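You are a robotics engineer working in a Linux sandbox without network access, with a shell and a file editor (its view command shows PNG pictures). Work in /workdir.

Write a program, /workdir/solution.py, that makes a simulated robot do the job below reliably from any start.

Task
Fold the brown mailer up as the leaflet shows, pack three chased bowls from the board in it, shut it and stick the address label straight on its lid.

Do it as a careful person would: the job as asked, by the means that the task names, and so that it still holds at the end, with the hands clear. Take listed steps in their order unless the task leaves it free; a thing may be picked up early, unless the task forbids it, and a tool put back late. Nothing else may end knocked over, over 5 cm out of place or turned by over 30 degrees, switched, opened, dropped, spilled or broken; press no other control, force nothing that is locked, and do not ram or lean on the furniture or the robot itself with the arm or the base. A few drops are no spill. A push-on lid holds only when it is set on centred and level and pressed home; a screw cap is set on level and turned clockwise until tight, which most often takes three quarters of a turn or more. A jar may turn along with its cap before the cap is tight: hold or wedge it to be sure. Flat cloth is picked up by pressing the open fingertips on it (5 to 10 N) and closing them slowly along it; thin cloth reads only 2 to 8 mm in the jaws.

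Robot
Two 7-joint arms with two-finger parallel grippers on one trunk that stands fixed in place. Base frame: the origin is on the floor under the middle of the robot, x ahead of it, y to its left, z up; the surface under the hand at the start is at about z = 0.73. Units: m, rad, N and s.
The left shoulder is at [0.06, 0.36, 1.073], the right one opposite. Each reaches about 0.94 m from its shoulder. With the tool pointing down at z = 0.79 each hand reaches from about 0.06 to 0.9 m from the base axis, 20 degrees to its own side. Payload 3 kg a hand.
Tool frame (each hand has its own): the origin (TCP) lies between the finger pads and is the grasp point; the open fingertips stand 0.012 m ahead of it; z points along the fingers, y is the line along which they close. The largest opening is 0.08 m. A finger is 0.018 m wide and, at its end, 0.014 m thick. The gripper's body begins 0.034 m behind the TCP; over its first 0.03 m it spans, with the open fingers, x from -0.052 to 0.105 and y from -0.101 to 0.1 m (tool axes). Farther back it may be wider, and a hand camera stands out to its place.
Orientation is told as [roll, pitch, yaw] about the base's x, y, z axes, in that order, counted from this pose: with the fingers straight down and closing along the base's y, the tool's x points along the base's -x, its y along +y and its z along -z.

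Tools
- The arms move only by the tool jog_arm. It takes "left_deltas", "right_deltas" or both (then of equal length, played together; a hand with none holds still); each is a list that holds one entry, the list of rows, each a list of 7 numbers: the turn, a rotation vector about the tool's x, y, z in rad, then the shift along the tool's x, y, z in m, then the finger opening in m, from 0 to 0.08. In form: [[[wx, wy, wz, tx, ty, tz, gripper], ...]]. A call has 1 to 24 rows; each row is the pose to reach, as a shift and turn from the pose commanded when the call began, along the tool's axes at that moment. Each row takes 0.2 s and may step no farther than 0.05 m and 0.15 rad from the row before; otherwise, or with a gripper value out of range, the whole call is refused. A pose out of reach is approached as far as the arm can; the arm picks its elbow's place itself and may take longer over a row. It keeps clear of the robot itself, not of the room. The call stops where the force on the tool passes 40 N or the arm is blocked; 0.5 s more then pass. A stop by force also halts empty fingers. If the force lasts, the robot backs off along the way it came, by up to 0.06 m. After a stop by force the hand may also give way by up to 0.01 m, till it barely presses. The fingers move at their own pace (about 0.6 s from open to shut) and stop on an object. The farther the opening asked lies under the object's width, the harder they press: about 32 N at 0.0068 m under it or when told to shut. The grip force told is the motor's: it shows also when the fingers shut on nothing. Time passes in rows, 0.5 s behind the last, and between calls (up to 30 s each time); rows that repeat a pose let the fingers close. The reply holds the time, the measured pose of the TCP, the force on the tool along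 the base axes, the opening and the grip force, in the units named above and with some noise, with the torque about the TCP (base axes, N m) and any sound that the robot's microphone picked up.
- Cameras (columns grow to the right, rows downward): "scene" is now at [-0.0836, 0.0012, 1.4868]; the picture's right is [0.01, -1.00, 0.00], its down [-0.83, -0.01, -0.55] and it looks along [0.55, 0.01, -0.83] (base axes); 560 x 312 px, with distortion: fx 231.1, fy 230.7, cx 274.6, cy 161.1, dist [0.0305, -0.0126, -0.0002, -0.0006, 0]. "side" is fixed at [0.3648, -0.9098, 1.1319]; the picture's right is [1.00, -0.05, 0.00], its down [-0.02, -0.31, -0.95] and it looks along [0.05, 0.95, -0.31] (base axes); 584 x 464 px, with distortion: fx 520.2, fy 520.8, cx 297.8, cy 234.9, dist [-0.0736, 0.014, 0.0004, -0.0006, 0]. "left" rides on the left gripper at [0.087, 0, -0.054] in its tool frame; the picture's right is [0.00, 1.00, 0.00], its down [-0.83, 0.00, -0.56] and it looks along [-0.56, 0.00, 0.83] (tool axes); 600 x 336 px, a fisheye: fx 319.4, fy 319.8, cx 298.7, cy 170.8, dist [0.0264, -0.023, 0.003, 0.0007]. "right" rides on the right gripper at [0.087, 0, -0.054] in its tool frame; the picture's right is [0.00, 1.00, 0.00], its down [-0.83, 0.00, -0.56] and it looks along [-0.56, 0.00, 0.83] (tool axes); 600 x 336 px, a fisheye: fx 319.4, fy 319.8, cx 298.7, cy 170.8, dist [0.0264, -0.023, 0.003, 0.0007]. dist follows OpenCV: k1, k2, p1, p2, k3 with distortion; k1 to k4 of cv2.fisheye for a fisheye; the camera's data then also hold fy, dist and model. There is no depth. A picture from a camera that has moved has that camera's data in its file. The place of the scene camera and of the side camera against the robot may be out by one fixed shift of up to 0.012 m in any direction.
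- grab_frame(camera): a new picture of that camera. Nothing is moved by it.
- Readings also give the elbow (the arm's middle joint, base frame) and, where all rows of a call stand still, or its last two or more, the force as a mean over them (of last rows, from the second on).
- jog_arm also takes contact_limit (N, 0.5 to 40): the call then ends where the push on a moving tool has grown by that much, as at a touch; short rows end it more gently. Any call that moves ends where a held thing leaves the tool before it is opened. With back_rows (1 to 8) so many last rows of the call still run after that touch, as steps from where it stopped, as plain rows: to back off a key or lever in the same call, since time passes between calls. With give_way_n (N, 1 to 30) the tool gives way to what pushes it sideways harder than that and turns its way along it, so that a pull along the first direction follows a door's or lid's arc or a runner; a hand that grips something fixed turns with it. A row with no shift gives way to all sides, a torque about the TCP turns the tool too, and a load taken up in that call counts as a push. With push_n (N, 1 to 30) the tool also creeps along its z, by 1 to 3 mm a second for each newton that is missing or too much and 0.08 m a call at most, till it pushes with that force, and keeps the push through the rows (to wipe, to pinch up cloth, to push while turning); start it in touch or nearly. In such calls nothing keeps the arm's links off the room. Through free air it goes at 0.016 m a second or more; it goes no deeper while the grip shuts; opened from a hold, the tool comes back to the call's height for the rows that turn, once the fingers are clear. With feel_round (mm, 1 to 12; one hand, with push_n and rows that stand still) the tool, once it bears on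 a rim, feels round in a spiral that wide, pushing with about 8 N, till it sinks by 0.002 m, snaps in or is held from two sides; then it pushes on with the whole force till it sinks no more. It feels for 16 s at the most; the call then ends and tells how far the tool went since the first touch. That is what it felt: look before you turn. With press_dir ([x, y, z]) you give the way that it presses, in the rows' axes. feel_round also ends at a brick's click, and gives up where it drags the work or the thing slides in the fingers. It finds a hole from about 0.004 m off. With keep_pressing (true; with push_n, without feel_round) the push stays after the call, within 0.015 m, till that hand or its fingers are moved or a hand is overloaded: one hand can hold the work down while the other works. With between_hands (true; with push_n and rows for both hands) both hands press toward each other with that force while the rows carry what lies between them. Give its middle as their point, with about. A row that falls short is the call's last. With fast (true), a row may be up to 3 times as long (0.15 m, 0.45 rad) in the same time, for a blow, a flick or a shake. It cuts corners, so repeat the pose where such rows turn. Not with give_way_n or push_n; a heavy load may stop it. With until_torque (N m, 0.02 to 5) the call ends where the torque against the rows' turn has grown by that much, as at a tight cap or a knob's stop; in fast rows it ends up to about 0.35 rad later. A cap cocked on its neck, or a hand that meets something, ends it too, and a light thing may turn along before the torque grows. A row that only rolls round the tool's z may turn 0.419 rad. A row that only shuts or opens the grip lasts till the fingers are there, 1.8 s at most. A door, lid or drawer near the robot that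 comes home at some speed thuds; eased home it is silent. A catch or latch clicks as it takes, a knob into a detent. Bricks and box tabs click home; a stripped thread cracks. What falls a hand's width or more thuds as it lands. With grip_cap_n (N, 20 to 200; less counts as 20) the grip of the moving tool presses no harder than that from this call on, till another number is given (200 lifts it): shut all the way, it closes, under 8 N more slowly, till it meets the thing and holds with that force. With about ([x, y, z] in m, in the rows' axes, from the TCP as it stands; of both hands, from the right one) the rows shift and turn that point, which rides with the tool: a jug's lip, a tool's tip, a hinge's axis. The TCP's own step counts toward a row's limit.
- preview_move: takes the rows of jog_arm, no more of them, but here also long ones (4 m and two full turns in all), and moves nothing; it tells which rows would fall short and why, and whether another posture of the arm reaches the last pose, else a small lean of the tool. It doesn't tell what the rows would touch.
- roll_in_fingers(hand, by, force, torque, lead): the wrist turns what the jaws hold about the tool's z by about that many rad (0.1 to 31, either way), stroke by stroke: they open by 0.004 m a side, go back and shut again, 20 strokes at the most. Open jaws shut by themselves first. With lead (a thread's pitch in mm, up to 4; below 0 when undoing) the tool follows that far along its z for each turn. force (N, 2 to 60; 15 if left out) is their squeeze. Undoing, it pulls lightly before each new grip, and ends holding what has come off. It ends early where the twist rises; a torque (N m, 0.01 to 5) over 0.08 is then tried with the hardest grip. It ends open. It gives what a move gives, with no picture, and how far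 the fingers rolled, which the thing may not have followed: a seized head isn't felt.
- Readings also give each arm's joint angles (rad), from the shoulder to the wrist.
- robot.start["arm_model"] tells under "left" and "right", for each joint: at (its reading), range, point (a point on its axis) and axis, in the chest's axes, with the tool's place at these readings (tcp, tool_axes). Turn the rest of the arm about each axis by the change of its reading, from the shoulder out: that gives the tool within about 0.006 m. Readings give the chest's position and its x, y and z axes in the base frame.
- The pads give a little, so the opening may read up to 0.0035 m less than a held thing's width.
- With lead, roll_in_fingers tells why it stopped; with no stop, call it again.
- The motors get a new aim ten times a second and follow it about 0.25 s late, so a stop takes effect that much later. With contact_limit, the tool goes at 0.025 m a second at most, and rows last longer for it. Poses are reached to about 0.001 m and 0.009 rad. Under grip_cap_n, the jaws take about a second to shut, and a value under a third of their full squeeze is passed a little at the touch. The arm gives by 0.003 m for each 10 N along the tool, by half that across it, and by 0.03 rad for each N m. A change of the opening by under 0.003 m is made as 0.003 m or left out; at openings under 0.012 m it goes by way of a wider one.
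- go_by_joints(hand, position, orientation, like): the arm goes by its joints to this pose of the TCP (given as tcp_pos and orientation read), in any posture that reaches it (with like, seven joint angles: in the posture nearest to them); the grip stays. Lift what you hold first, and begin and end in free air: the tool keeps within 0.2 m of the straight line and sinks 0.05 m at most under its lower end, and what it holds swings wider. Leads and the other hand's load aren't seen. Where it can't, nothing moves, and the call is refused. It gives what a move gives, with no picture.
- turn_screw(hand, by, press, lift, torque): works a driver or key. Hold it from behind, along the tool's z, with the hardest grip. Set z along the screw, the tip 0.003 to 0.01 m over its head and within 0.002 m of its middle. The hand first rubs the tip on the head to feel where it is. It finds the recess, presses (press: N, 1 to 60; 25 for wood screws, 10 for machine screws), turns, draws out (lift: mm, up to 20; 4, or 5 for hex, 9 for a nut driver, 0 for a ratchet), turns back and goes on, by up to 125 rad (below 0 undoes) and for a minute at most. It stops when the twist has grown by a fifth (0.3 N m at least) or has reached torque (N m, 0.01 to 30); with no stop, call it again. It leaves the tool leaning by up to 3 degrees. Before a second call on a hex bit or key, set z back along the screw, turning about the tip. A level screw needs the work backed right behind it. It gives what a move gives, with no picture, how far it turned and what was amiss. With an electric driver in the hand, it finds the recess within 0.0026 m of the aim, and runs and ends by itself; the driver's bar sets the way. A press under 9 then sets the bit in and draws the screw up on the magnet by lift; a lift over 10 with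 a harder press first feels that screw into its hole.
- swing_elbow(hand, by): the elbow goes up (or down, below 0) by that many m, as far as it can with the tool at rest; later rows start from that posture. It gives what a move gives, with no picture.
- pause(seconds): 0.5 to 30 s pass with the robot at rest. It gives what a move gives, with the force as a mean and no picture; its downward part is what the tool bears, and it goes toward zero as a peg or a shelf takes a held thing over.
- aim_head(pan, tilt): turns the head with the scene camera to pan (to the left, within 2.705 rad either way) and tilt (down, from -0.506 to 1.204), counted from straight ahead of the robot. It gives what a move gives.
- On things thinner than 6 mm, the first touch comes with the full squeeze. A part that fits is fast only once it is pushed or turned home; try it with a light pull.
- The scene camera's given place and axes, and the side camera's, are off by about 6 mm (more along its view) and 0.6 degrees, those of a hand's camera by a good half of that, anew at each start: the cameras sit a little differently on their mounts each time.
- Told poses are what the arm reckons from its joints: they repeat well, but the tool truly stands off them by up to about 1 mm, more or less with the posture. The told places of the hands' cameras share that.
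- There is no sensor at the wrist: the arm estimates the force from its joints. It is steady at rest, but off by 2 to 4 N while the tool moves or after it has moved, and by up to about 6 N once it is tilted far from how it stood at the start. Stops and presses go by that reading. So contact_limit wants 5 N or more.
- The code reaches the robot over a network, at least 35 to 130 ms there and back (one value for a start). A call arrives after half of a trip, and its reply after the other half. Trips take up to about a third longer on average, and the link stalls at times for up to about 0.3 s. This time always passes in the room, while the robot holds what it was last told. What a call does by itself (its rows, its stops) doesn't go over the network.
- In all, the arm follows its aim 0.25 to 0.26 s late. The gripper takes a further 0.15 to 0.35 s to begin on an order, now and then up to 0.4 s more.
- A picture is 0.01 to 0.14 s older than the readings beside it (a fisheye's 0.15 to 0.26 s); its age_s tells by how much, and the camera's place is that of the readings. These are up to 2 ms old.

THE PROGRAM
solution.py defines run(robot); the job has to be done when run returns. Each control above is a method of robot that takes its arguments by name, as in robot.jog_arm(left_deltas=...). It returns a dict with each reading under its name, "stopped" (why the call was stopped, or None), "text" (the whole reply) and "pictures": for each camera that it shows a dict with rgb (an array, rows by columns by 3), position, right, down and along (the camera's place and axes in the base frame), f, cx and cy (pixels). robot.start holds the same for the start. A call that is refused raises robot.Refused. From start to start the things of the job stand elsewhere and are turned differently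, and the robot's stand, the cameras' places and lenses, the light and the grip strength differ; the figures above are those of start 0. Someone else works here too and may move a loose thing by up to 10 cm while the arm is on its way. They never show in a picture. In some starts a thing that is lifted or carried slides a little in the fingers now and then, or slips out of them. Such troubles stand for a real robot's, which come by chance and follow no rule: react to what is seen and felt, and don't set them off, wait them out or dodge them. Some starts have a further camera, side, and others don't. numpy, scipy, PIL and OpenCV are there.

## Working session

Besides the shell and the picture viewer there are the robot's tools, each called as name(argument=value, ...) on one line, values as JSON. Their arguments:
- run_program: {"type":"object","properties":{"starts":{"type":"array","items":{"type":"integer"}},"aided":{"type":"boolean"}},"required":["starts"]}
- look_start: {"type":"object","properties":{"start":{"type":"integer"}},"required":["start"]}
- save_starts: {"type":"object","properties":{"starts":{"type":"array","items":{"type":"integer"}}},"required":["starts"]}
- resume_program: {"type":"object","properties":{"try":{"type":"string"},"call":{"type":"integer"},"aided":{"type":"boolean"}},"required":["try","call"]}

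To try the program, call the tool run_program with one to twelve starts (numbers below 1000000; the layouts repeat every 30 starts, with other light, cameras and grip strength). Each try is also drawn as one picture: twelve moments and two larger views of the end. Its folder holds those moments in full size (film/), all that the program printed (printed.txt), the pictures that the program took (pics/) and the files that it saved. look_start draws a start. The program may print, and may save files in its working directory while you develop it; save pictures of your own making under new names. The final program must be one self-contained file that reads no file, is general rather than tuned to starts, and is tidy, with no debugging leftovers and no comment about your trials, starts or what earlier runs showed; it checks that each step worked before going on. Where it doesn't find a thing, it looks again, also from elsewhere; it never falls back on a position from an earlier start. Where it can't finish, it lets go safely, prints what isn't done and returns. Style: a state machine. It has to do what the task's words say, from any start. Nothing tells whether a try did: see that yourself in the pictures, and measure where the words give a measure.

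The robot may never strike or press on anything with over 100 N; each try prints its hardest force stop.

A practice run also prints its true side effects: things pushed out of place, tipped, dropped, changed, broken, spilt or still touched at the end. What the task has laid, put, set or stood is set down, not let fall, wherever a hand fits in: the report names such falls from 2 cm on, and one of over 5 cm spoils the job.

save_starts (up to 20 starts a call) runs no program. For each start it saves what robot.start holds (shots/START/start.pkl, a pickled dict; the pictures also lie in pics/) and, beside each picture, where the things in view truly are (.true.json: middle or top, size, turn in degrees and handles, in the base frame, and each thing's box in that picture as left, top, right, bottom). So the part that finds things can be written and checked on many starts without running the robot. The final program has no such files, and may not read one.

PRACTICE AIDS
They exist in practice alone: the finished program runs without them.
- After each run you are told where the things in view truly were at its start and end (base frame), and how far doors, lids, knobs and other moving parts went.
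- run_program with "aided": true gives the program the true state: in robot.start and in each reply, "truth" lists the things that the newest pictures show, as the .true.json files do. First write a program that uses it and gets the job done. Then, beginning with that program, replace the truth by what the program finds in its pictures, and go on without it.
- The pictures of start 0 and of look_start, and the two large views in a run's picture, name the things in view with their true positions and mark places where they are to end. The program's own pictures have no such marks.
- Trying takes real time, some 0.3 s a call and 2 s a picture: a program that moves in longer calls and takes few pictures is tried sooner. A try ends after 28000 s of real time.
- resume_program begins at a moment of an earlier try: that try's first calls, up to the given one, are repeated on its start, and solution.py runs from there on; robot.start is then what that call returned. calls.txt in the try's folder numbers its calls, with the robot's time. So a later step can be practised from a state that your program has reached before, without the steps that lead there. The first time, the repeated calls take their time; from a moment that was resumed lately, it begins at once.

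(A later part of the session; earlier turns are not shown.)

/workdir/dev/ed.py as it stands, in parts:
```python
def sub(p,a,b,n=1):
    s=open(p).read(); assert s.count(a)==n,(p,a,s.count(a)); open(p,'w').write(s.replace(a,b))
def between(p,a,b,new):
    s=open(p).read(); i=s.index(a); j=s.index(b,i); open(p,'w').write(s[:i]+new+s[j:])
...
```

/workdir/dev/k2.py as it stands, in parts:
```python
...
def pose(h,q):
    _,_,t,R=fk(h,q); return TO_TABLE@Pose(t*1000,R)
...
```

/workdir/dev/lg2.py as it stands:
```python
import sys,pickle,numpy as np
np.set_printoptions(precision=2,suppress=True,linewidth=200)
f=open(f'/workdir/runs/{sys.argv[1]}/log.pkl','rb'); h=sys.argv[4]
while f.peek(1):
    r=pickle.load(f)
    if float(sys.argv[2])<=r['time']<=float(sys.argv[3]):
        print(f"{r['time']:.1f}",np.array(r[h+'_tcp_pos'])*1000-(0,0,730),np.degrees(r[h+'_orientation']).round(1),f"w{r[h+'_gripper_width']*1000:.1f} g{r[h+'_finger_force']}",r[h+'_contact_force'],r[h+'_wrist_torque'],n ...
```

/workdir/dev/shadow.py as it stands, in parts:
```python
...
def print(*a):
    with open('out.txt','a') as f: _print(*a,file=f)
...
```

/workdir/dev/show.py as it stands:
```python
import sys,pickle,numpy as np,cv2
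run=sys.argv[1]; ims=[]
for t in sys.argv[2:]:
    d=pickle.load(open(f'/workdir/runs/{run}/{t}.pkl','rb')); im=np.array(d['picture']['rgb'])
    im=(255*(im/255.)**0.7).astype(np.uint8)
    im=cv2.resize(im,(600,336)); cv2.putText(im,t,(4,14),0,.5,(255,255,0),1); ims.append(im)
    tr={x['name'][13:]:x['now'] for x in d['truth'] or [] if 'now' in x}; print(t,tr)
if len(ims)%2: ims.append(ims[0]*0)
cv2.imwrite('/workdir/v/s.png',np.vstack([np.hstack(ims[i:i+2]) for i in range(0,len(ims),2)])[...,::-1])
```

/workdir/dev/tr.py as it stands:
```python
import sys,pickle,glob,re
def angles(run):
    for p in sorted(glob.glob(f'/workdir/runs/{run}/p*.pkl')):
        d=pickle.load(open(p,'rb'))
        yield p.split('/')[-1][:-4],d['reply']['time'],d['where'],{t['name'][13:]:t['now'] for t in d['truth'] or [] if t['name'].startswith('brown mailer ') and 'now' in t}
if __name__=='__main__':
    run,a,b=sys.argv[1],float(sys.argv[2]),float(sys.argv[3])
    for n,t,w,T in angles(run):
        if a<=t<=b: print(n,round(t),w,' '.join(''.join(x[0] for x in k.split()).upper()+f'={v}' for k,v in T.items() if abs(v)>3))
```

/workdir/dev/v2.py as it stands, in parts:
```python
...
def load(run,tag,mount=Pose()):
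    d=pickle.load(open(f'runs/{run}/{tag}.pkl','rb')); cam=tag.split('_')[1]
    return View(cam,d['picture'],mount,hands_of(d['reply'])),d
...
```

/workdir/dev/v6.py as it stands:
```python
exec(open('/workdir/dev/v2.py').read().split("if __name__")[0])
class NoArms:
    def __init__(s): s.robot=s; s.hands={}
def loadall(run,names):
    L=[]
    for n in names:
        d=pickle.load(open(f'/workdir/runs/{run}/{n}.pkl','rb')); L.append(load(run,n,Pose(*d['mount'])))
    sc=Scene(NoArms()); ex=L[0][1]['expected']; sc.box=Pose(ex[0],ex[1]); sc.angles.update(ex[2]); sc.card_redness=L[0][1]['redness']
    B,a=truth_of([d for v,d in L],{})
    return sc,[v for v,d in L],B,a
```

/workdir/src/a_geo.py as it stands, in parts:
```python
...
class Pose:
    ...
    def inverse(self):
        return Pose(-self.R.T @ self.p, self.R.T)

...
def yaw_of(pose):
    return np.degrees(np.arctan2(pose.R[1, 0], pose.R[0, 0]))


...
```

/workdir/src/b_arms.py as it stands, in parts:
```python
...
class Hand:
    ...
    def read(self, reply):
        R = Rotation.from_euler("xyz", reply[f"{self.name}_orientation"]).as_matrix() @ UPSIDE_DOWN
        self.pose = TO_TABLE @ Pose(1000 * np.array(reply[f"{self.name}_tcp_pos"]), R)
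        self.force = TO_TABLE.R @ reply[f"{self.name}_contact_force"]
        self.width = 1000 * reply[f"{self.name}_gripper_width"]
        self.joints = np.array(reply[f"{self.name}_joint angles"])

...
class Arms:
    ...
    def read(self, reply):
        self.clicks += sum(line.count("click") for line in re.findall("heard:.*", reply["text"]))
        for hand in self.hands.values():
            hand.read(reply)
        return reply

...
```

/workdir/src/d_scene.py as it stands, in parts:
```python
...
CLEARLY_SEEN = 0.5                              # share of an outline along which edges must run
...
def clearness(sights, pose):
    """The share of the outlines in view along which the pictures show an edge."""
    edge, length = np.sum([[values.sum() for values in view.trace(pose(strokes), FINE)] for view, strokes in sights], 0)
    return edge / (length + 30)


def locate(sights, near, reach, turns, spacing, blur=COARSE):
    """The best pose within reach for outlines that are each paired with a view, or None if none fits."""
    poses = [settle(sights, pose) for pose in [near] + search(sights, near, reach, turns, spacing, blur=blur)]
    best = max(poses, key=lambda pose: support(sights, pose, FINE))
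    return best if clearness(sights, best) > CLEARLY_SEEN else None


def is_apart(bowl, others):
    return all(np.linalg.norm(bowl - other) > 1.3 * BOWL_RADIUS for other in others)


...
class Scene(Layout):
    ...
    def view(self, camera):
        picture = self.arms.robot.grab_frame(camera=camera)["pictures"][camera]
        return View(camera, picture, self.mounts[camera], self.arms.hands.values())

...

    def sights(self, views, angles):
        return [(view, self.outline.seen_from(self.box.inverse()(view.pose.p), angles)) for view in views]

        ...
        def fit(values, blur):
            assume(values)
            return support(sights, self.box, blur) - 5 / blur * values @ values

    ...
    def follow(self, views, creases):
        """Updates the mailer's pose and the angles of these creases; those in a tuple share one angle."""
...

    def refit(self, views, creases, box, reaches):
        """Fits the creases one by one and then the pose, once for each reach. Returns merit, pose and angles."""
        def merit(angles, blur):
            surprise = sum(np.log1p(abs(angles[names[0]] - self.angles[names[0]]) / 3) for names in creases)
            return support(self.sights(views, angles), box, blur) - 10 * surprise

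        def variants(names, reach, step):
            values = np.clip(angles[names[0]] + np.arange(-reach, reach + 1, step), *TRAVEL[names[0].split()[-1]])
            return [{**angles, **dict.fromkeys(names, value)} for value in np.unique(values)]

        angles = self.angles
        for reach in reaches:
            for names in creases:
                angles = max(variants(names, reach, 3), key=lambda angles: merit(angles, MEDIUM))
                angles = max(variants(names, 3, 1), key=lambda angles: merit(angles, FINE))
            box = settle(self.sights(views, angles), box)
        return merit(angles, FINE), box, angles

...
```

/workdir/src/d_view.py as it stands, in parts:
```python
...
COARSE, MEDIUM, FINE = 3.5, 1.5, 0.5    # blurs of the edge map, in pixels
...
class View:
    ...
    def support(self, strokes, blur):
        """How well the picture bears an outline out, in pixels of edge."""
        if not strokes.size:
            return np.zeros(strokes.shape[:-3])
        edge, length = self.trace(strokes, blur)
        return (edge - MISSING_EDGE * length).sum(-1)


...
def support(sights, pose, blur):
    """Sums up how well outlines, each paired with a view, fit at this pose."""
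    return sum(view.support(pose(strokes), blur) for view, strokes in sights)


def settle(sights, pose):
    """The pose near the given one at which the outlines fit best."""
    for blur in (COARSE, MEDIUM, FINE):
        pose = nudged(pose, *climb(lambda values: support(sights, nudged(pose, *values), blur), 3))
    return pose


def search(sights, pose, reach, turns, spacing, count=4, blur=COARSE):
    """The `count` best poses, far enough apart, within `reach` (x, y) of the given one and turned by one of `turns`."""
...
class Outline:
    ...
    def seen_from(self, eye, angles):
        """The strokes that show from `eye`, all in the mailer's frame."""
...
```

```bash
cd /workdir; for r in runs/104* runs/106* runs/107*; do echo "$(basename $r): $(awk '/roll the left side in, attempt 1/{f=1;next} /attempt/{f=0} f&&/</' $r/out.txt | sed 's/.* q[0-9.]*//' | tr '\n' '|' | cut -c1-200)"; done; for r in runs/107*; do python3 - $r <<'E'
import sys,pickle,glob
r=sys.argv[1]; o=[]
for p in sorted(glob.glob(r+'/p*.pkl')):
    d=pickle.load(open(p,'rb'))
    if 'fold_side' in d['where']:
        T={t['name'][13:]:t['now'] for t in d['truth'] or [] if 'now' in t}
        o.append(f"F{T.get('front wall')} B{T.get('back wall')} L{T.get('lid')}")
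print(r,o[:2])
E
done
```

```text
104_start31:  B=77(77) RBE=0(-10)| LBE=75(86) LO=40 RBE=0(-10)|   !! stopped in row 4 (left hand): the held thing left the tool; the commanded pose is now the measured one t=412 press_tabs_home:15<fold_side:11|   
104_start33:  B=77(78) RBE=0(-8)| LBE=76(86) LO=42 RBE=0(-8)|   !! stopped in row 2 (left hand): the held thing left the tool; the commanded pose is now the measured one t=388 roll_side:29<fold_side:10|   !! heard
104_start34:  B=75(77) RBE=0(-10)| LBE=71(85) LO=40 RBE=0(-10)|   !! stopped in row 2 (left hand): the held thing left the tool; the commanded pose is now the measured one t=442 roll_side:29<fold_side:10|   !! sto
104_start36: 
104_start40:  F=81(88) B=78(77) RBE=0(-9)| F=81(88) LBE=77(86) LO=42 RBE=0(-9)|   !! stopped in row 1 (left hand): the held thing left the tool; the commanded pose is now the measured one t=413 press_tabs_home:11<
104_start41:  B=77(78) RBE=0(-9)| LBE=76(86) LO=42 RBE=0(-9)|   !! heard: click, click t=406 press_tabs_home:12<fold_side:11| F=90 B=91 LO=89(90) LT=90(90)|
104_start42:  F=78(88) B=77(77) RBE=0(-9)| F=78(88) LBE=75(86) LO=41 RBE=0(-9)|   !! stopped in row 2 (left hand): the held thing left the tool; the commanded pose is now the measured one t=399 roll_side:29<fold_s
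104_start43:  F=78(89) B=79(79) RBE=0(-9)| F=78(89) LBE=78(87) LO=43 RBE=0(-9)|   !! heard: click, click t=413 press_tabs_home:12<fold_side:11|   !! stopped in row 2 (left hand): the held thing left the tool; the 
104_start44:  B=79(78) RBE=0(-10)| LBE=76(86) LO=42 RBE=0(-10)|   !! heard: click, click t=420 press_tabs_home:12<fold_side:11|   !! stopped in row 3 (left hand): the held thing left the tool; the commanded pose i
104_start46:  F=74(89) B=76(77) RBE=0(-8)| F=74(89) LBE=72(86) LO=40 RBE=0(-8)|   !! heard: click, click t=423 press_tabs_home:12<fold_side:11| F=90 B=91 LO=89(90) LT=89(89)|
104_start48:  B=78(78) RBE=0(-9)| LBE=79(86) LO=42 RBE=0(-9)|   !! heard: click, click t=406 press_tabs_home:12<fold_side:11| F=90 B=91 LO=89(90) LT=68(89) LI=68(90)|
104_start49:  B=78(78) RBE=0(-9)| LBE=75(86) LO=41 RBE=0(-9)|   !! heard: click, click t=409 press_tabs_home:12<fold_side:11|   !! stopped in row 3 (left hand): the held thing left the tool; the commanded pose is 
106_start31: 
107_start50:  B=79(79) RBE=0(-13)| LBE=76(86) LO=42 RBE=0(-13)|   !! heard: click, click t=454 press_tabs_home:11<fold_side:10| F=90 B=90 LO=89(90)|
107_start53:  B=78(78) RBE=0(-9)| LBE=76(86) LO=42 RBE=0(-9)|   !! stopped in row 2 (left hand): the held thing left the tool; the commanded pose is now the measured one t=388 roll_side:29<fold_side:9|   !! stoppe
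107_start54:  B=78(78) RBE=0(-10)| LBE=76(86) LO=43 RBE=0(-10)|   !! stopped in row 1 (left hand): the held thing left the tool; the commanded pose is now the measured one t=424 press_tabs_home:11<fold_side:10|   
107_start55:  B=77(78) RBE=0(-10)| LBE=76(86) LO=41 RBE=0(-10)|   !! stopped in row 5 (left hand): the held thing left the tool; the commanded pose is now the measured one t=425 press_tabs_home:12<fold_side:10|   
107_start56:  B=78(77) RBE=0(-9)| LBE=76(85) LO=41 RBE=0(-9)|   !! stopped in row 2 (left hand): the held thing left the tool; the commanded pose is now the measured one t=408 roll_side:29<fold_side:9|   !! heard:
107_start58:  B=78(79) RBE=0(-10)| LBE=77(87) LO=44 RBE=0(-10)|   !! heard: click, click t=434 press_tabs_home:12<fold_side:10| F=91 B=91 LO=89(90)|
107_start59:  B=80(79) RBE=0(-11)| LBE=77(86) LO=42 RBE=0(-11)|   !! stopped in row 1 (left hand): the held thing left the tool; the commanded pose is now the measured one t=435 press_tabs_home:11<fold_side:10|   
107_start60:  B=77(78) RBE=0(-10)| LBE=75(86) LO=42 RBE=0(-10)|   !! heard: click, click t=447 press_tabs_home:12<fold_side:10| F=92 B=90 LO=89(90) LT=90(83) LI=90(96)|
107_start61:  B=77(78) RBE=0(-10)| LBE=77(86) LO=42 RBE=0(-10)|   !! stopped in row 2 (left hand): the held thing left the tool; the commanded pose is now the measured one t=410 press_tabs_home:12<fold_side:10|   
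107_start64:  B=78(78) RBE=0(-10)| LBE=76(86) LO=42 RBE=0(-10)|   !! heard: click, click t=422 roll_side:31<fold_side:9| F=93 B=91 LO=89(90)|
107_start66:  RBE=0(-9)| B=77(77) RBE=0(-9)| LBE=77(87) LO=43 RBE=0(-9)|   !! heard: click, click t=497 press_tabs_home:12<fold_side:10| F=92 B=89 LO=89(90)|
107_start78:  B=78(79) RBE=0(-10)| LBE=76(86) LO=42 RBE=0(-10)|   !! heard: click, click t=448 press_tabs_home:12<fold_side:10|   !! stopped in row 2 (left hand): the held thing left the tool; the commanded pose i
runs/107_start50 ['F89.6 B79.3 L0.9', 'F89.5 B90.3 L3.1']
runs/107_start53 ['F92.3 B77.6 L0.8', 'F92.3 B89.7 L3.0']
runs/107_start54 ['F92.0 B78.2 L0.8', 'F92.0 B90.5 L2.9']
runs/107_start55 ['F92.3 B77.8 L0.9', 'F92.3 B89.9 L3.3']
runs/107_start56 ['F91.8 B77.4 L0.8', 'F91.8 B89.4 L3.6']
runs/107_start58 ['F90.0 B78.7 L0.9', 'F89.9 B91.1 L2.4']
runs/107_start59 ['F90.7 B78.6 L0.8', 'F90.6 B90.0 L3.0']
runs/107_start60 ['F92.3 B77.8 L0.8', 'F92.2 B89.7 L3.2']
runs/107_start61 ['F91.5 B77.7 L0.8', 'F91.5 B90.1 L2.9']
runs/107_start64 ['F92.3 B78.2 L0.9', 'F92.2 B90.2 L3.2']
runs/107_start66 ['F92.1 B77.3 L0.5', 'F92.0 B91.2 L2.4']
runs/107_start78 ['F92.3 B78.6 L0.9', 'F92.2 B90.4 L2.7']
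```

```bash
cd /workdir; dev/o 107_start66 170 | sed -n '/fold the tuck/,$p' | cut -c1-190 | head -40; python3 dev/lg2.py 107_start66 772 850 left | cut -c1-175 | sed 's/\[ *-\?[0-9.]* *-\?[0-9.]* *-\?[0-9.]* *-\?[0-9.]* *-\?[0-9.]* *-\?[0-9.]* *-\?[0-9.]* *\]//' | head -40; cat runs/108_start66/out.txt | cut -c1-200
```

```text
fold the tuck flap, attempt 1
   <56 t819> M=-1,503,-0 d=-1,-0,-0 e=0,1,-0 q0.9 T=64(-1)
fold the left wing, attempt 1
   <58 t858> M=-2,505,-1 d=-1,2,-1 e=-1,1,0 q0.9 T=64(-1) LW=88(94)
fold the right wing, attempt 1
Trouble: the side wall is not in the fingers
   <60 t882> M=-1,529,-10 d=-0,24,-9 e=-1,1,-0 q0.9 L=0(16) T=64(-1) RW=15(0)
fold the right wing, attempt 2
Trouble: the front wall is not in the fingers
   <62 t898> M=16,554,-18 d=12,28,-8 e=-0,0,0 q1.0 L=0(13) T=64(-1) RW=15(0)
fold the right wing, attempt 3
Trouble: the front wall is not in the fingers
   <64 t915> M=37,594,-30 d=8,44,-12 e=-1,1,0 q1.0 L=0(18) T=64(-1) RW=15(0)
Not done: fold the right wing; bend the lid forward; shut the lid; stick the label on
772.2  [  0.    0.1 -46.7] w80.0 g0.1 [0.2, 1.4, 0.6] [0.12, 0.05, -0.24] [ 0.54 -0.35  0.01  2.71  0.    0.78 -0.27] look:4
775.6  [  0.    0.1 -46.7] w80.0 g0.1 [0.1, 0.8, 0.3] [0.15, 0.07, -0.11] [ 0.54 -0.35  0.01  2.71  0.    0.78 -0.27] hold_wall:2
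777.3  [  0.    0.1 -46.7] w80.0 g0.1 [0.0, 0.8, 0.3] [0.15, 0.06, -0.11] [ 0.54 -0.35  0.01  2.71  0.    0.78 -0.27] hold_wall:3
778.5  [  0.    0.1 -46.7] w80.0 g0.0 [0.1, 0.8, 0.3] [0.15, 0.07, -0.11] [ 0.54 -0.35  0.01  2.71  0.    0.78 -0.27] hold_wall:4
779.5  [  0.    0.1 -46.7] w80.0 g0.0 [0.1, 0.8, 0.3] [0.15, 0.07, -0.12] [ 0.54 -0.35  0.01  2.71  0.    0.78 -0.27] bear_down:1
781.4  [  0.1   0.3 -90.4] w80.0 g0.0 [-0.1, 0.8, 0.8] [0.09, -0.08, -0.01] [ 0.57  0.23 -0.    1.99 -0.01  0.93 -1.  ] fold_tuck:6
783.0  [  0.1  -0.2 -90.3] w40.0 g0.1 [0.9, 0.5, 0.9] [0.29, 0.11, 0.01] [ 0.56  0.32  0.01  2.04  0.    0.79 -1.01] fold_tuck:7
784.2  [  0.1  -0.2 -90.2] w2.9 g22.0 [0.3, 0.1, 1.2] [0.33, 0.05, -0.2] [ 0.56  0.32  0.01  2.04  0.    0.79 -1.01] fold_tuck:8
788.0  [ 61.4  -0.1 -90.3] w2.9 g21.8 [0.8, 1.6, 4.0] [0.41, 0.37, -0.39] [ 1.19  0.28 -0.51  2.33 -2.08  0.6   1.09] fold_tuck:9
791.6  [ 61.4   0.  -90.2] w2.9 g21.8 [1.1, 1.2, 3.7] [0.43, 0.35, -0.39] [ 1.19  0.28 -0.51  2.33 -2.07  0.6   1.09] fold_tuck:10
793.3  [ 30.7   0.2 -90.1] w2.9 g21.2 [0.2, -0.6, 0.7] [0.41, 0.01, -0.51] [ 0.93  0.24 -0.38  2.31 -0.91  0.25 -0.15] fold_tuck:11
794.5  [ 30.8   0.  -89.9] w29.9 g0.0 [1.6, -0.9, -0.7] [0.21, 0.11, -0.24] [ 0.93  0.24 -0.39  2.31 -0.91  0.25 -0.14] fold_tuck:13
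795.3  [ 30.8  -0.1 -89.9] w29.9 g0.1 [3.7, 0.5, -1.7] [0.21, 0.37, -0.35] [ 0.95  0.1  -0.35  2.38 -0.88  0.34 -0.18] fold_tuck:14
796.9  [  0.2   0.  -90.2] w29.9 g0.1 [0.3, -0.6, 1.5] [0.22, 0.12, -0.07] [ 0.77  0.34 -0.23  1.96  0.1   0.86 -1.09] fold_tuck:16
801.1  [ -1.5  -0.3 -90.4] w30.5 g0.5 [-0.3, 7.7, 36.0] [0.28, 1.19, -0.2] [ 0.76  0.34 -0.19  2.06  0.12  0.77 -1.09] fold_tuck:17
806.6  [ -1.5  -0.4 -90.5] w30.2 g0.7 [0.0, 7.1, 34.2] [0.22, 1.12, -0.24] [ 0.76  0.34 -0.19  2.06  0.12  0.77 -1.09] fold_tuck:18
808.4  [ -1.3  -0.4 -90. ] w77.2 g0.0 [14.1, 5.8, 14.8] [0.23, 1.39, -0.27] [ 0.77  0.33 -0.19  2.11  0.12  0.73 -1.07] fold_tuck:19
810.0  [ -0.1   0.1 -90.1] w80.0 g0.2 [0.0, 0.1, -0.9] [0.28, -0.02, -0.17] [ 0.79  0.18 -0.2   2.11  0.05  0.86 -1.01] fold_tuck:21
811.8  [  0.1  -0.1 -46.9] w80.0 g0.1 [0.5, 0.1, 0.5] [0.26, 0.03, -0.13] [ 0.53 -0.34  0.01  2.71  0.    0.78 -0.28] rest:2
812.7  [  0.1   0.  -47.1] w80.0 g0.2 [0.5, 0.1, 0.4] [0.26, 0.02, -0.12] [ 0.53 -0.34  0.01  2.7   0.    0.78 -0.28] let_go:1
814.1  [  0.1   0.  -47.1] w80.0 g0.1 [0.4, 0.1, 0.4] [0.25, 0.02, -0.12] [ 0.53 -0.34  0.01  2.7   0.    0.78 -0.28] let_go:2
815.3  [  0.1   0.  -47.1] w80.0 g0.0 [0.3, 0.2, -0.1] [0.24, 0.02, -0.16] [ 0.53 -0.34  0.01  2.7   0.    0.78 -0.28] let_go:4
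817.2  [  0.1   0.  -47.1] w80.0 g0.1 [0.1, 0.5, -0.5] [0.22, 0.01, -0.19] [ 0.53 -0.34  0.01  2.7   0.    0.78 -0.28] rest:2
818.0  [  0.1   0.  -47.1] w80.0 g0.2 [0.1, 0.5, -0.4] [0.22, 0.02, -0.19] [ 0.53 -0.34  0.01  2.7   0.    0.78 -0.28] rest:2
819.1  [  0.1   0.  -47.1] w80.0 g0.0 [0.1, 0.6, -0.5] [0.22, 0.02, -0.19] [ 0.53 -0.34  0.01  2.7   0.    0.78 -0.28] look:4
823.8  [-27.1  15.7  17.7] w80.0 g0.1 [-2.0, 1.2, -0.2] [-0.07, -0.1, -0.01] [ 0.32 -0.07 -0.06  2.52  0.78  0.81  0.04] fold_wing:5
825.6  [ 18.4  60.5 100.7] w80.0 g0.1 [-3.7, -1.1, 0.5] [0.19, 0.05, 0.06] [-0.02  0.36  0.    2.15  1.12  1.29  0.83] fold_wing:5
827.6  [ 18.   60.5 100.4] w80.0 g0.1 [-2.9, -1.2, 0.5] [0.1, 0.14, -0.09] [-0.02  0.36  0.    2.15  1.12  1.29  0.83] hold_wall:2
829.1  [ 18.   60.5 100.3] w80.0 g0.0 [-3.2, -0.7, 0.5] [0.07, 0.07, -0.11] [-0.02  0.36  0.    2.15  1.12  1.29  0.83] hold_wall:3
830.7  [ 18.   60.5 100.3] w80.0 g0.1 [-3.0, -0.8, 0.4] [0.07, 0.08, -0.13] [-0.02  0.36  0.    2.15  1.12  1.29  0.83] hold_wall:4
831.7  [ 18.   60.5 100.3] w80.0 g0.1 [-3.0, -0.7, 0.5] [0.07, 0.08, -0.12] [-0.02  0.36  0.    2.15  1.12  1.29  0.83] bear_down:1
833.6  [17.4 60.2 99.8] w0.0 g16.1 [-3.4, -0.4, 0.7] [0.24, 0.03, 0.0] [0.07 0.61 0.09 2.01 1.25 1.12 0.76] fold_wing:7
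838.6  [-34.4  55.   71.7] w0.0 g16.7 [-3.7, 3.7, 0.8] [0.14, 0.12, -0.18] [ 0.16  0.44  0.23  2.32  2.1   0.76 -0.05] fold_wing:8
845.1  [-34.4  55.   71.6] w0.0 g16.0 [-3.6, 2.5, -0.1] [0.16, 0.12, -0.18] [ 0.16  0.44  0.23  2.32  2.1   0.76 -0.05] fold_wing:9
847.1  [ 2.8 61.9 91.4] w0.0 g16.4 [-2.8, -0.5, 0.1] [0.24, 0.14, -0.05] [0.06 0.48 0.16 2.26 1.48 0.99 0.5 ] fold_wing:10
848.3  [ 2.4 61.9 91.2] w0.0 g16.7 [-3.3, -1.4, 0.4] [0.28, -0.04, -0.14] [-0.05  0.26  0.07  2.43  1.32  1.12  0.53] fold_wing:12
849.2  [ 2.6 61.9 91.3] w0.0 g16.4 [-3.2, -1.5, 0.3] [0.25, -0.07, -0.13] [-0.05  0.26  0.07  2.43  1.32  1.13  0.53] let_go:1
begin tip=[-160.5 -109.1  235.2] F=[0.9 1.7 0.1] w=80.0 {'tuck': -0.0, 'lid': None, 'back': None, 'left wing': -1.2} 0
   !! heard: click, click t=778 hold_wall:4
seized tip=[-40.1  59.4 188.2] F=[-1.3  0.3  0.9] w=2.9 {'tuck': -0.8, 'lid': 2.1, 'back': None, 'left wing': -1.2} 0
62 tip=[-40.   42.  178.5] F=[1.  2.3 3.8] w=2.9 {'tuck': 60.0, 'lid': 2.2, 'back': None, 'left wing': -1.2} 0
31 tip=[-40.1  49.8 185.5] F=[0.  1.9 0.7] w=2.9 {'tuck': 31.2, 'lid': 1.6, 'back': None, 'left wing': -1.2} 0
open tip=[-40.2  49.5 184.4] F=[ 0.4  2.2 -1. ] w=29.9 {'tuck': 31.2, 'lid': 1.5, 'back': None, 'left wing': -1.2} 0
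retreat tip=[-40.2  25.8 223.1] F=[-0.7  2.3 -2.3] w=29.9 {'tuck': 31.2, 'lid': 1.5, 'back': 88.7, 'left wing': None} 0
start tip=[-40.1  76.7 208. ] F=[ 0.6 -0.   1.2] w=29.9 {'tuck': 31.2, 'lid': 1.5, 'back': None, 'left wing': -1.2} 0
36 tip=[-40.7  66.8 202.6] F=[-0.8  1.7  2.1] w=29.8 {'tuck': 31.3, 'lid': 2.7, 'back': None, 'left wing': -1.2} 0
54 tip=[-40.5  56.9 194.5] F=[-1.5  1.   2.6] w=29.8 {'tuck': 36.8, 'lid': 5.8, 'back': None, 'left wing': -1.2} 0
72 tip=[-40.4  50.6 185. ] F=[-1.5  0.5  6.7] w=30.1 {'tuck': 52.7, 'lid': 6.6, 'back': None, 'left wing': -1.2} 0
90 tip=[-40.2  48.5 172.9] F=[-2.6 -0.2  8.8] w=30.2 {'tuck': 79.1, 'lid': 5.3, 'back': None, 'left wing': -1.2} 0
108 tip=[-40.4  46.4 165.9] F=[-3.2  0.6 13.4] w=30.2 {'tuck': 97.0, 'lid': 6.3, 'back': None, 'left wing': -1.2} 0
126 tip=[-39.8  46.4 153.6] F=[-1.9 -0.2 10. ] w=30.1 {'tuck': 126.5, 'lid': 4.9, 'back': None, 'left wing': -1.2} 0
```

```bash
cd /workdir; cat dev/ed.py; cat dev/v11.py | head -40; grep -n "def loadall" -A22 dev/v6.py; dev/o 107_start66 170 | sed -n '/raise the left/,/roll the left/p' | cut -c1-190; grep -n "follow(" src/*.py dev/dry*.py
```

```text
def sub(p,a,b,n=1):
    s=open(p).read(); assert s.count(a)==n,(p,a,s.count(a)); open(p,'w').write(s.replace(a,b))
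def between(p,a,b,new):
    s=open(p).read(); i=s.index(a); j=s.index(b,i); open(p,'w').write(s[:i]+new+s[j:])
G='src/a_geo.py'; A='src/b_arms.py'; M='src/c_moves.py'; L='src/d_layout.py'; V='src/d_view.py'; S='src/d_scene.py'; J='src/e_job.py'
exec(open('/workdir/dev/v6.py').read())
import glob
for run in sorted(glob.glob('/workdir/runs/086_*')):
    run=os.path.basename(run)
    for f in sorted(glob.glob(f'/workdir/runs/{run}/p*_left.pkl')):
        d=pickle.load(open(f,'rb'))
        if d['where']!='look:4<fold_side:8': continue
        o=[]
        for cr in ([],['left outer'],['left outer','back','left back ear']):
            sc,vs,B,a=loadall(run,[os.path.basename(f)[:-4]])
            sc.follow(vs,cr); e=B.inverse()@sc.box
            o.append(f'{e.p[0]:.0f},{e.p[1]:.0f},{yaw_of(e):.0f} q{clearness(sc.sights(vs,sc.angles),sc.box):.1f} LO={sc.angles["left outer"]:.0f}')
        print(run,*o,a.get('left outer'),sep=' | '); break
4:def loadall(run,names):
5-    L=[]
6-    for n in names:
7-        d=pickle.load(open(f'/workdir/runs/{run}/{n}.pkl','rb')); L.append(load(run,n,Pose(*d['mount'])))
8-    sc=Scene(NoArms()); ex=L[0][1]['expected']; sc.box=Pose(ex[0],ex[1]); sc.angles.update(ex[2]); sc.card_redness=L[0][1]['redness']
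9-    B,a=truth_of([d for v,d in L],{})
10-    return sc,[v for v,d in L],B,a
raise the left side, attempt 1
Trouble: the mailer is not to be seen
raise the left side, attempt 2
   <25 t370> M=-4,499,-3 d=-4,-1,-3 e=-4,-0,-3 q0.5 RBE=0(-9)
Trouble: the mailer is not to be seen
raise the left side, attempt 3
Trouble: the mailer is not to be seen
   <29 t428> M=7,502,0 d=7,2,0 e=0,0,0 q1.1 F=89 B=77 LO=46(46)
roll the left side in, attempt 1
src/d_scene.py:136:    def follow(self, views, creases):
src/e_job.py:137:        self.scene.follow(self.scene.views(*sides), creases)
src/e_job.py:395:            self.scene.follow(self.scene.views(LEFT), ["back"])
src/e_job.py:538:        self.scene.follow(views, [])
src/e_job.py:722:        self.scene.follow(views, [])
dev/dryscene.py:10:    def follow(s,*a): s.arms.clicks+=0
```

```bash
cd /workdir; cat > /tmp/e.py <<'E'
exec(open('dev/ed.py').read())
between(S,'def locate(','def is_apart','''def likeliest(sights, near, reach, turns, spacing, blur=COARSE):
    """The best pose within reach for outlines that are each paired with a view."""
    poses = [settle(sights, pose) for pose in [near] + search(sights, near, reach, turns, spacing, blur=blur)]
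    return max(poses, key=lambda pose: support(sights, pose, FINE))


def locate(sights, *where):
    """The likeliest pose, or None if the pictures do not bear it out."""
    best = likeliest(sights, *where)
    return best if clearness(sights, best) > CLEARLY_SEEN else None


''')
sub(S,'''    def sights(self, views, angles):
        return [(view, self.outline.seen_from(self.box.inverse()(view.pose.p), angles)) for view in views]''',
'''    def sights(self, views, angles, box=None):
        to_box = (box or self.box).inverse()
        return [(view, self.outline.seen_from(to_box(view.pose.p), angles)) for view in views]''')
between(S,'    def follow(','    def refit(','''    def follow(self, views, creases, held=False):
        """Updates the mailer's pose and the angles of these creases, and tells whether it saw them.
        Creases in a tuple share one angle. Unless a hand holds the mailer, it may have been moved."""
        reach, turned = (12, 6) if held else (120, 24)
        box = likeliest(self.sights(views, self.angles), self.box, (reach, reach), np.arange(-turned, turned + 1, 6), 12)
        creases = [names if isinstance(names, tuple) else (names,) for names in creases]
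        guesses = [(box, (12, 12))] + [(box, (120, 9)), (self.box, (12, 12))] * bool(creases)
        _, box, angles = max((self.refit(views, creases, *guess) for guess in guesses), key=lambda fit: fit[0])
        seen = clearness(self.sights(views, angles, box), box) > CLEARLY_SEEN
        if seen:
            self.box = box
            self.angles.update(angles)
        return seen

''')
sub(S,'support(self.sights(views, angles), box, blur) - 10','support(self.sights(views, angles, box), box, blur) - 10')
sub(S,'box = settle(self.sights(views, angles), box)','box = settle(self.sights(views, angles, box), box)')
E
python3 /tmp/e.py; cat dev/v6.py; python3 dev/tr.py 107_start66 340 430; cat dev/v5.py 2>/dev/null | head -30
```

```text
exec(open('/workdir/dev/v2.py').read().split("if __name__")[0])
class NoArms:
    def __init__(s): s.robot=s; s.hands={}
def loadall(run,names):
    L=[]
    for n in names:
        d=pickle.load(open(f'/workdir/runs/{run}/{n}.pkl','rb')); L.append(load(run,n,Pose(*d['mount'])))
    sc=Scene(NoArms()); ex=L[0][1]['expected']; sc.box=Pose(ex[0],ex[1]); sc.angles.update(ex[2]); sc.card_redness=L[0][1]['redness']
    B,a=truth_of([d for v,d in L],{})
    return sc,[v for v,d in L],B,a
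p24_left 355 look:4<succeeds:2 RFE=-26.5 FW=89.2 RBE=-9.1 BW=78.0 LFE=85.4
p25_left 370 look:4<hold_front:10 RFE=-26.5 FW=89.3 RBE=-9.2 BW=78.0 LFE=85.5
p26_left 399 look:4<succeeds:2 RFE=-26.5 FW=89.0 RBE=-9.1 BW=77.5 LFE=85.4
p27_left 414 look:4<hold_front:10 RFE=-26.5 FW=89.2 RBE=-9.1 BW=77.4 LFE=85.6
p28_right 428 look:4<succeeds:2 RFE=-26.5 LFE=84.9 LOW=45.7
p29_left 428 look:4<succeeds:2 RFE=-26.5 LFE=84.9 LOW=45.7
exec(open('/workdir/dev/v3.py').read().split("for n in [n")[0])
View.redness=0.5
def show(views,middle,reach):
    sights=in_all(views,BOWL_RIM); o=[]
    for pose in search(sights, Pose(middle), reach, [0], 4, 7, MEDIUM):
        rim=settle(sights,pose); red=min(np.median(v.sample(v.colours,v.project(rim(circle(14))))@(1,0,-1)) for v in views)
        o.append(f'({rim.p[0]:.0f},{rim.p[1]:.0f} q{clearness(sights,rim):.2f} r{red:.2f})')
    print('  ',*o)
for n in (17,18,19,20,21,22,23,24):
    v,d=load(run,f'p{n}_left',sc.mounts['left']); B,a=truth_of([d],{})
    print(n,[tpose(t).p[:2].round().tolist() for t in d['truth'] if 'bowl' in t['name']], 'card',np.median(v.sample(v.colours,v.project(B(circle(45))))@(1,0,-1)))
    if n in (18,20,22): below=v.pose.p+v.pose.R[:,2]*.6*v.pose.p[2]; show([v],(*below[:2],32),(200,160))
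    else: show([v],B((0,0,25)),(76,44))
```

```bash
cd /workdir; cat dev/v2.py | head -40; cat > dev/v17.py <<'E'
exec(open('/workdir/dev/v6.py').read())
import time
for run,p,cr in [('107_start66','p24_left',['front','back','left outer']),('107_start66','p25_left',[]),('107_start66','p25_left',['left outer']),('107_start66','p26_left',['front','back','left outer']),('107_start66','p27_left',[]),('107_start66','p27_left',['left outer']),('107_start55','p29_left',[]),('107_start55','p29_left',['left outer',('left top','left inner')]),('107_start55','p24_left',['front','back','left outer'])]:
    for held in (False,True):
        sc,vs,B,a=loadall(run,[p]); e0=B.inverse()@sc.box; a0=dict(sc.angles); t=time.time()
        q0=clearness(sc.sights(vs,sc.angles,B),B)
        seen=sc.follow(vs,cr,held); e=B.inverse()@sc.box
        print(run,p,held,seen,f'prior {e0.p[0]:.0f},{e0.p[1]:.0f} qtrue{q0:.2f} e={e.p[0]:.0f},{e.p[1]:.0f},{yaw_of(e):.0f} q{clearness(sc.sights(vs,sc.angles),sc.box):.2f}',[(round(a0[k]),round(sc.angles[k])) for k in ('front','back','left outer','left top')],f'{time.time()-t:.1f}s')
E
python3 dev/v17.py; python3 dev/show.py 107_start66 p24_left p25_left p26_left p29_left >/dev/null
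```

```text
exec(open('/workdir/dev/v0.py').read())
O=Outline()
def load(run,tag,mount=Pose()):
    d=pickle.load(open(f'runs/{run}/{tag}.pkl','rb')); cam=tag.split('_')[1]
    return View(cam,d['picture'],mount,hands_of(d['reply'])),d
def truth_of(ds,angles):
    B=None; a=dict(angles)
    for d in ds:
        for t in d['truth'] or []:
            if t['name']=='brown mailer': B=tpose(t); B.p[2]=0
            elif 'now' in t and t['name'].startswith('brown'): a[TN[t['name'][13:]]]=t['now']
    return B,a
if __name__=='__main__' and len(sys.argv)>1:
    run=sys.argv[1]; ims=[]
    for tag in sys.argv[2:]:
        v,d=load(run,tag); B,a=truth_of([d],d['expected'][2])
        t=time.time(); st=O.seen_from(B.inverse()(v.pose.p),a); t1=time.time()-t
        P=settle([(v,st)],B); e,l=v.trace(P(st),FINE)
        print(tag,err(P,B),f'{e.sum():.0f}/{l.sum():.0f} {t1*1000:.1f}ms {time.time()-t:.2f}s')
        ims.append(draw(v,P(st),k=1.3))
    sheet(ims)
107_start66 p24_left False True prior -0,0 qtrue0.50 e=1,-0,1 q0.94 [(90, 90), (81, 77), (40, 45), (0, 0)] 3.2s
107_start66 p24_left True True prior -0,0 qtrue0.50 e=1,-0,1 q0.94 [(90, 90), (81, 77), (40, 45), (0, 0)] 3.3s
107_start66 p25_left False True prior -0,1 qtrue0.43 e=-4,-0,-3 q0.53 [(89, 89), (81, 81), (40, 40), (0, 0)] 0.8s
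107_start66 p25_left True True prior -0,1 qtrue0.43 e=-4,-0,-3 q0.53 [(89, 89), (81, 81), (40, 40), (0, 0)] 0.8s
107_start66 p25_left False True prior -0,1 qtrue0.43 e=0,1,1 q0.82 [(89, 89), (81, 81), (40, 45), (0, 0)] 2.2s
107_start66 p25_left True True prior -0,1 qtrue0.43 e=0,1,1 q0.82 [(89, 89), (81, 81), (40, 45), (0, 0)] 2.0s
107_start66 p26_left False True prior -4,-1 qtrue0.46 e=1,1,1 q0.87 [(89, 89), (81, 77), (40, 46), (0, 0)] 3.1s
107_start66 p26_left True True prior -4,-1 qtrue0.46 e=1,1,1 q0.87 [(89, 89), (81, 77), (40, 46), (0, 0)] 3.3s
107_start66 p27_left False False prior -7,0 qtrue0.44 e=-7,0,0 q0.30 [(89, 89), (81, 81), (40, 40), (0, 0)] 1.0s
107_start66 p27_left True False prior -7,0 qtrue0.44 e=-7,0,0 q0.30 [(89, 89), (81, 81), (40, 40), (0, 0)] 0.9s
107_start66 p27_left False True prior -7,0 qtrue0.44 e=-7,1,0 q0.62 [(89, 89), (81, 81), (40, 50), (0, 0)] 2.4s
107_start66 p27_left True True prior -7,0 qtrue0.44 e=-7,1,0 q0.62 [(89, 89), (81, 81), (40, 50), (0, 0)] 2.3s
107_start55 p29_left False True prior 0,1 qtrue0.46 e=-38,0,-0 q0.59 [(89, 89), (91, 91), (89, 89), (54, 54)] 0.8s
107_start55 p29_left True True prior 0,1 qtrue0.46 e=-22,0,0 q0.61 [(89, 89), (91, 91), (89, 89), (54, 54)] 0.7s
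107_start55 p29_left False True prior 0,1 qtrue0.46 e=-11,0,1 q0.87 [(89, 89), (91, 91), (89, 61), (54, 58)] 2.5s
107_start55 p29_left True True prior 0,1 qtrue0.46 e=-11,0,1 q0.87 [(89, 89), (91, 91), (89, 61), (54, 58)] 2.2s
107_start55 p24_left False True prior -0,2 qtrue0.64 e=1,0,-0 q1.13 [(90, 90), (81, 77), (40, 44), (0, 0)] 2.9s
107_start55 p24_left True True prior -0,2 qtrue0.64 e=1,0,-0 q1.13 [(90, 90), (81, 77), (40, 44), (0, 0)] 3.0s
```

View /workdir/v/s.png

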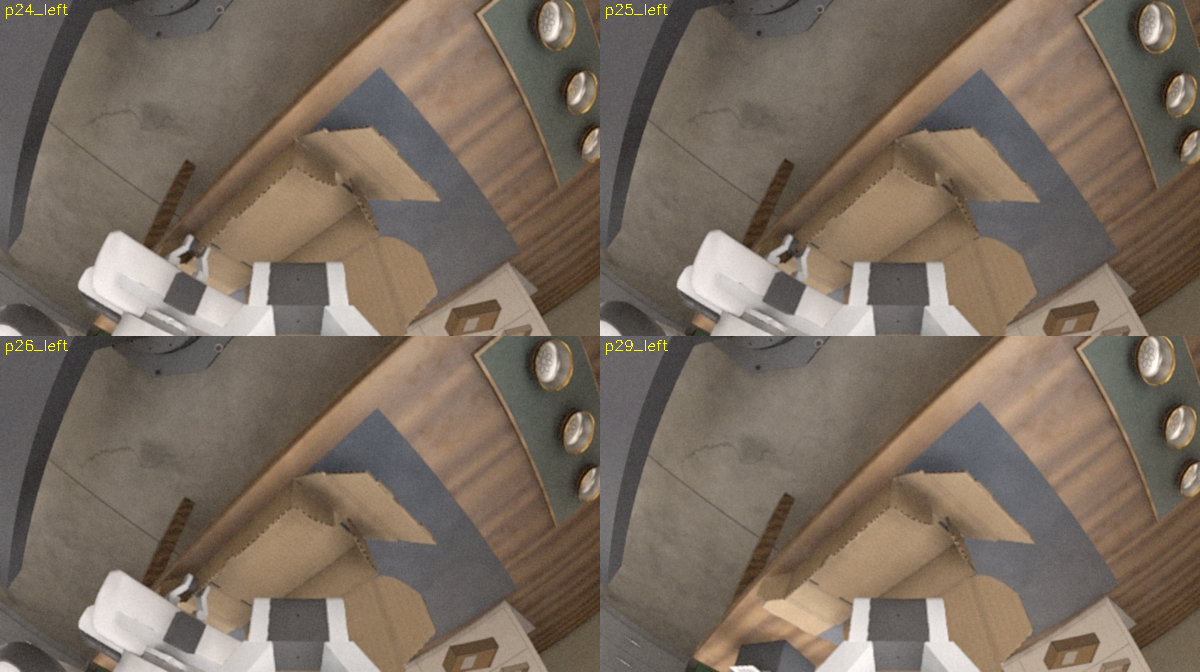

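```bash
cd /workdir; cat > /tmp/e.py <<'E'
exec(open('dev/ed.py').read())
sub(S,'''        guesses = [(box, (12, 12))] + [(box, (120, 9)), (self.box, (12, 12))] * bool(creases)
''','''        guesses = [(pose, reaches) for pose in (box, self.box) for reaches in ((12, 12), (120, 9))] if creases else [(box, [0])]
''')
E
python3 /tmp/e.py; python3 dev/v17.py | awk 'NR%2==0'; grep -n "def hands_of" -A10 dev/v0.py
```

```text
107_start66 p24_left True True prior -0,0 qtrue0.50 e=1,-0,1 q0.94 [(90, 90), (81, 77), (40, 45), (0, 0)] 4.2s
107_start66 p25_left True True prior -0,1 qtrue0.43 e=-4,-0,-3 q0.53 [(89, 89), (81, 81), (40, 40), (0, 0)] 0.6s
107_start66 p25_left True True prior -0,1 qtrue0.43 e=0,1,1 q0.82 [(89, 89), (81, 81), (40, 45), (0, 0)] 2.8s
107_start66 p26_left True True prior -4,-1 qtrue0.46 e=1,1,1 q0.87 [(89, 89), (81, 77), (40, 46), (0, 0)] 4.2s
107_start66 p27_left True False prior -7,0 qtrue0.44 e=-7,0,0 q0.30 [(89, 89), (81, 81), (40, 40), (0, 0)] 0.7s
107_start66 p27_left True True prior -7,0 qtrue0.44 e=-7,1,0 q0.62 [(89, 89), (81, 81), (40, 50), (0, 0)] 2.7s
107_start55 p29_left True True prior 0,1 qtrue0.46 e=-22,0,0 q0.61 [(89, 89), (91, 91), (89, 89), (54, 54)] 0.8s
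107_start55 p29_left True True prior 0,1 qtrue0.46 e=0,0,0 q1.19 [(89, 89), (91, 91), (89, 49), (54, 59)] 3.0s
107_start55 p24_left True True prior -0,2 qtrue0.64 e=1,0,-0 q1.13 [(90, 90), (81, 77), (40, 44), (0, 0)] 4.1s
8:def hands_of(reply): return [Hand(s,{**S0,**reply}) for s in HAND]
9-def shot(n):
10-    s=pickle.load(open(f'shots/{n}/start.pkl','rb')); T={}
11-    for f in glob.glob(f'shots/{n}/pics/*.true.json'):
12-        d=json.load(open(f))
13-        for t in (d if isinstance(d,list) else d['things']): T[t['name']+(str(t['centre']) if 'bowl' in t['name'] else '')]=t
14-    return s,T
15-def draw(view,*strokes,k=1.5):
16-    im=(255*(np.array(view.picture['rgb'])/255.)**.7).astype(np.uint8); im[view.open==0]//=2; im=cv2.resize(im,None,fx=k,fy=k,interpolation=cv2.INTER_CUBIC)
17-    for s in strokes:
18-        for u in view.project(s.mean(-2)).reshape(-1,2): cv2.circle(im,tuple(np.int32(((u+.5)*k-.5)*16).tolist()),8,(0,255,255),-1,cv2.LINE_AA,4)
```

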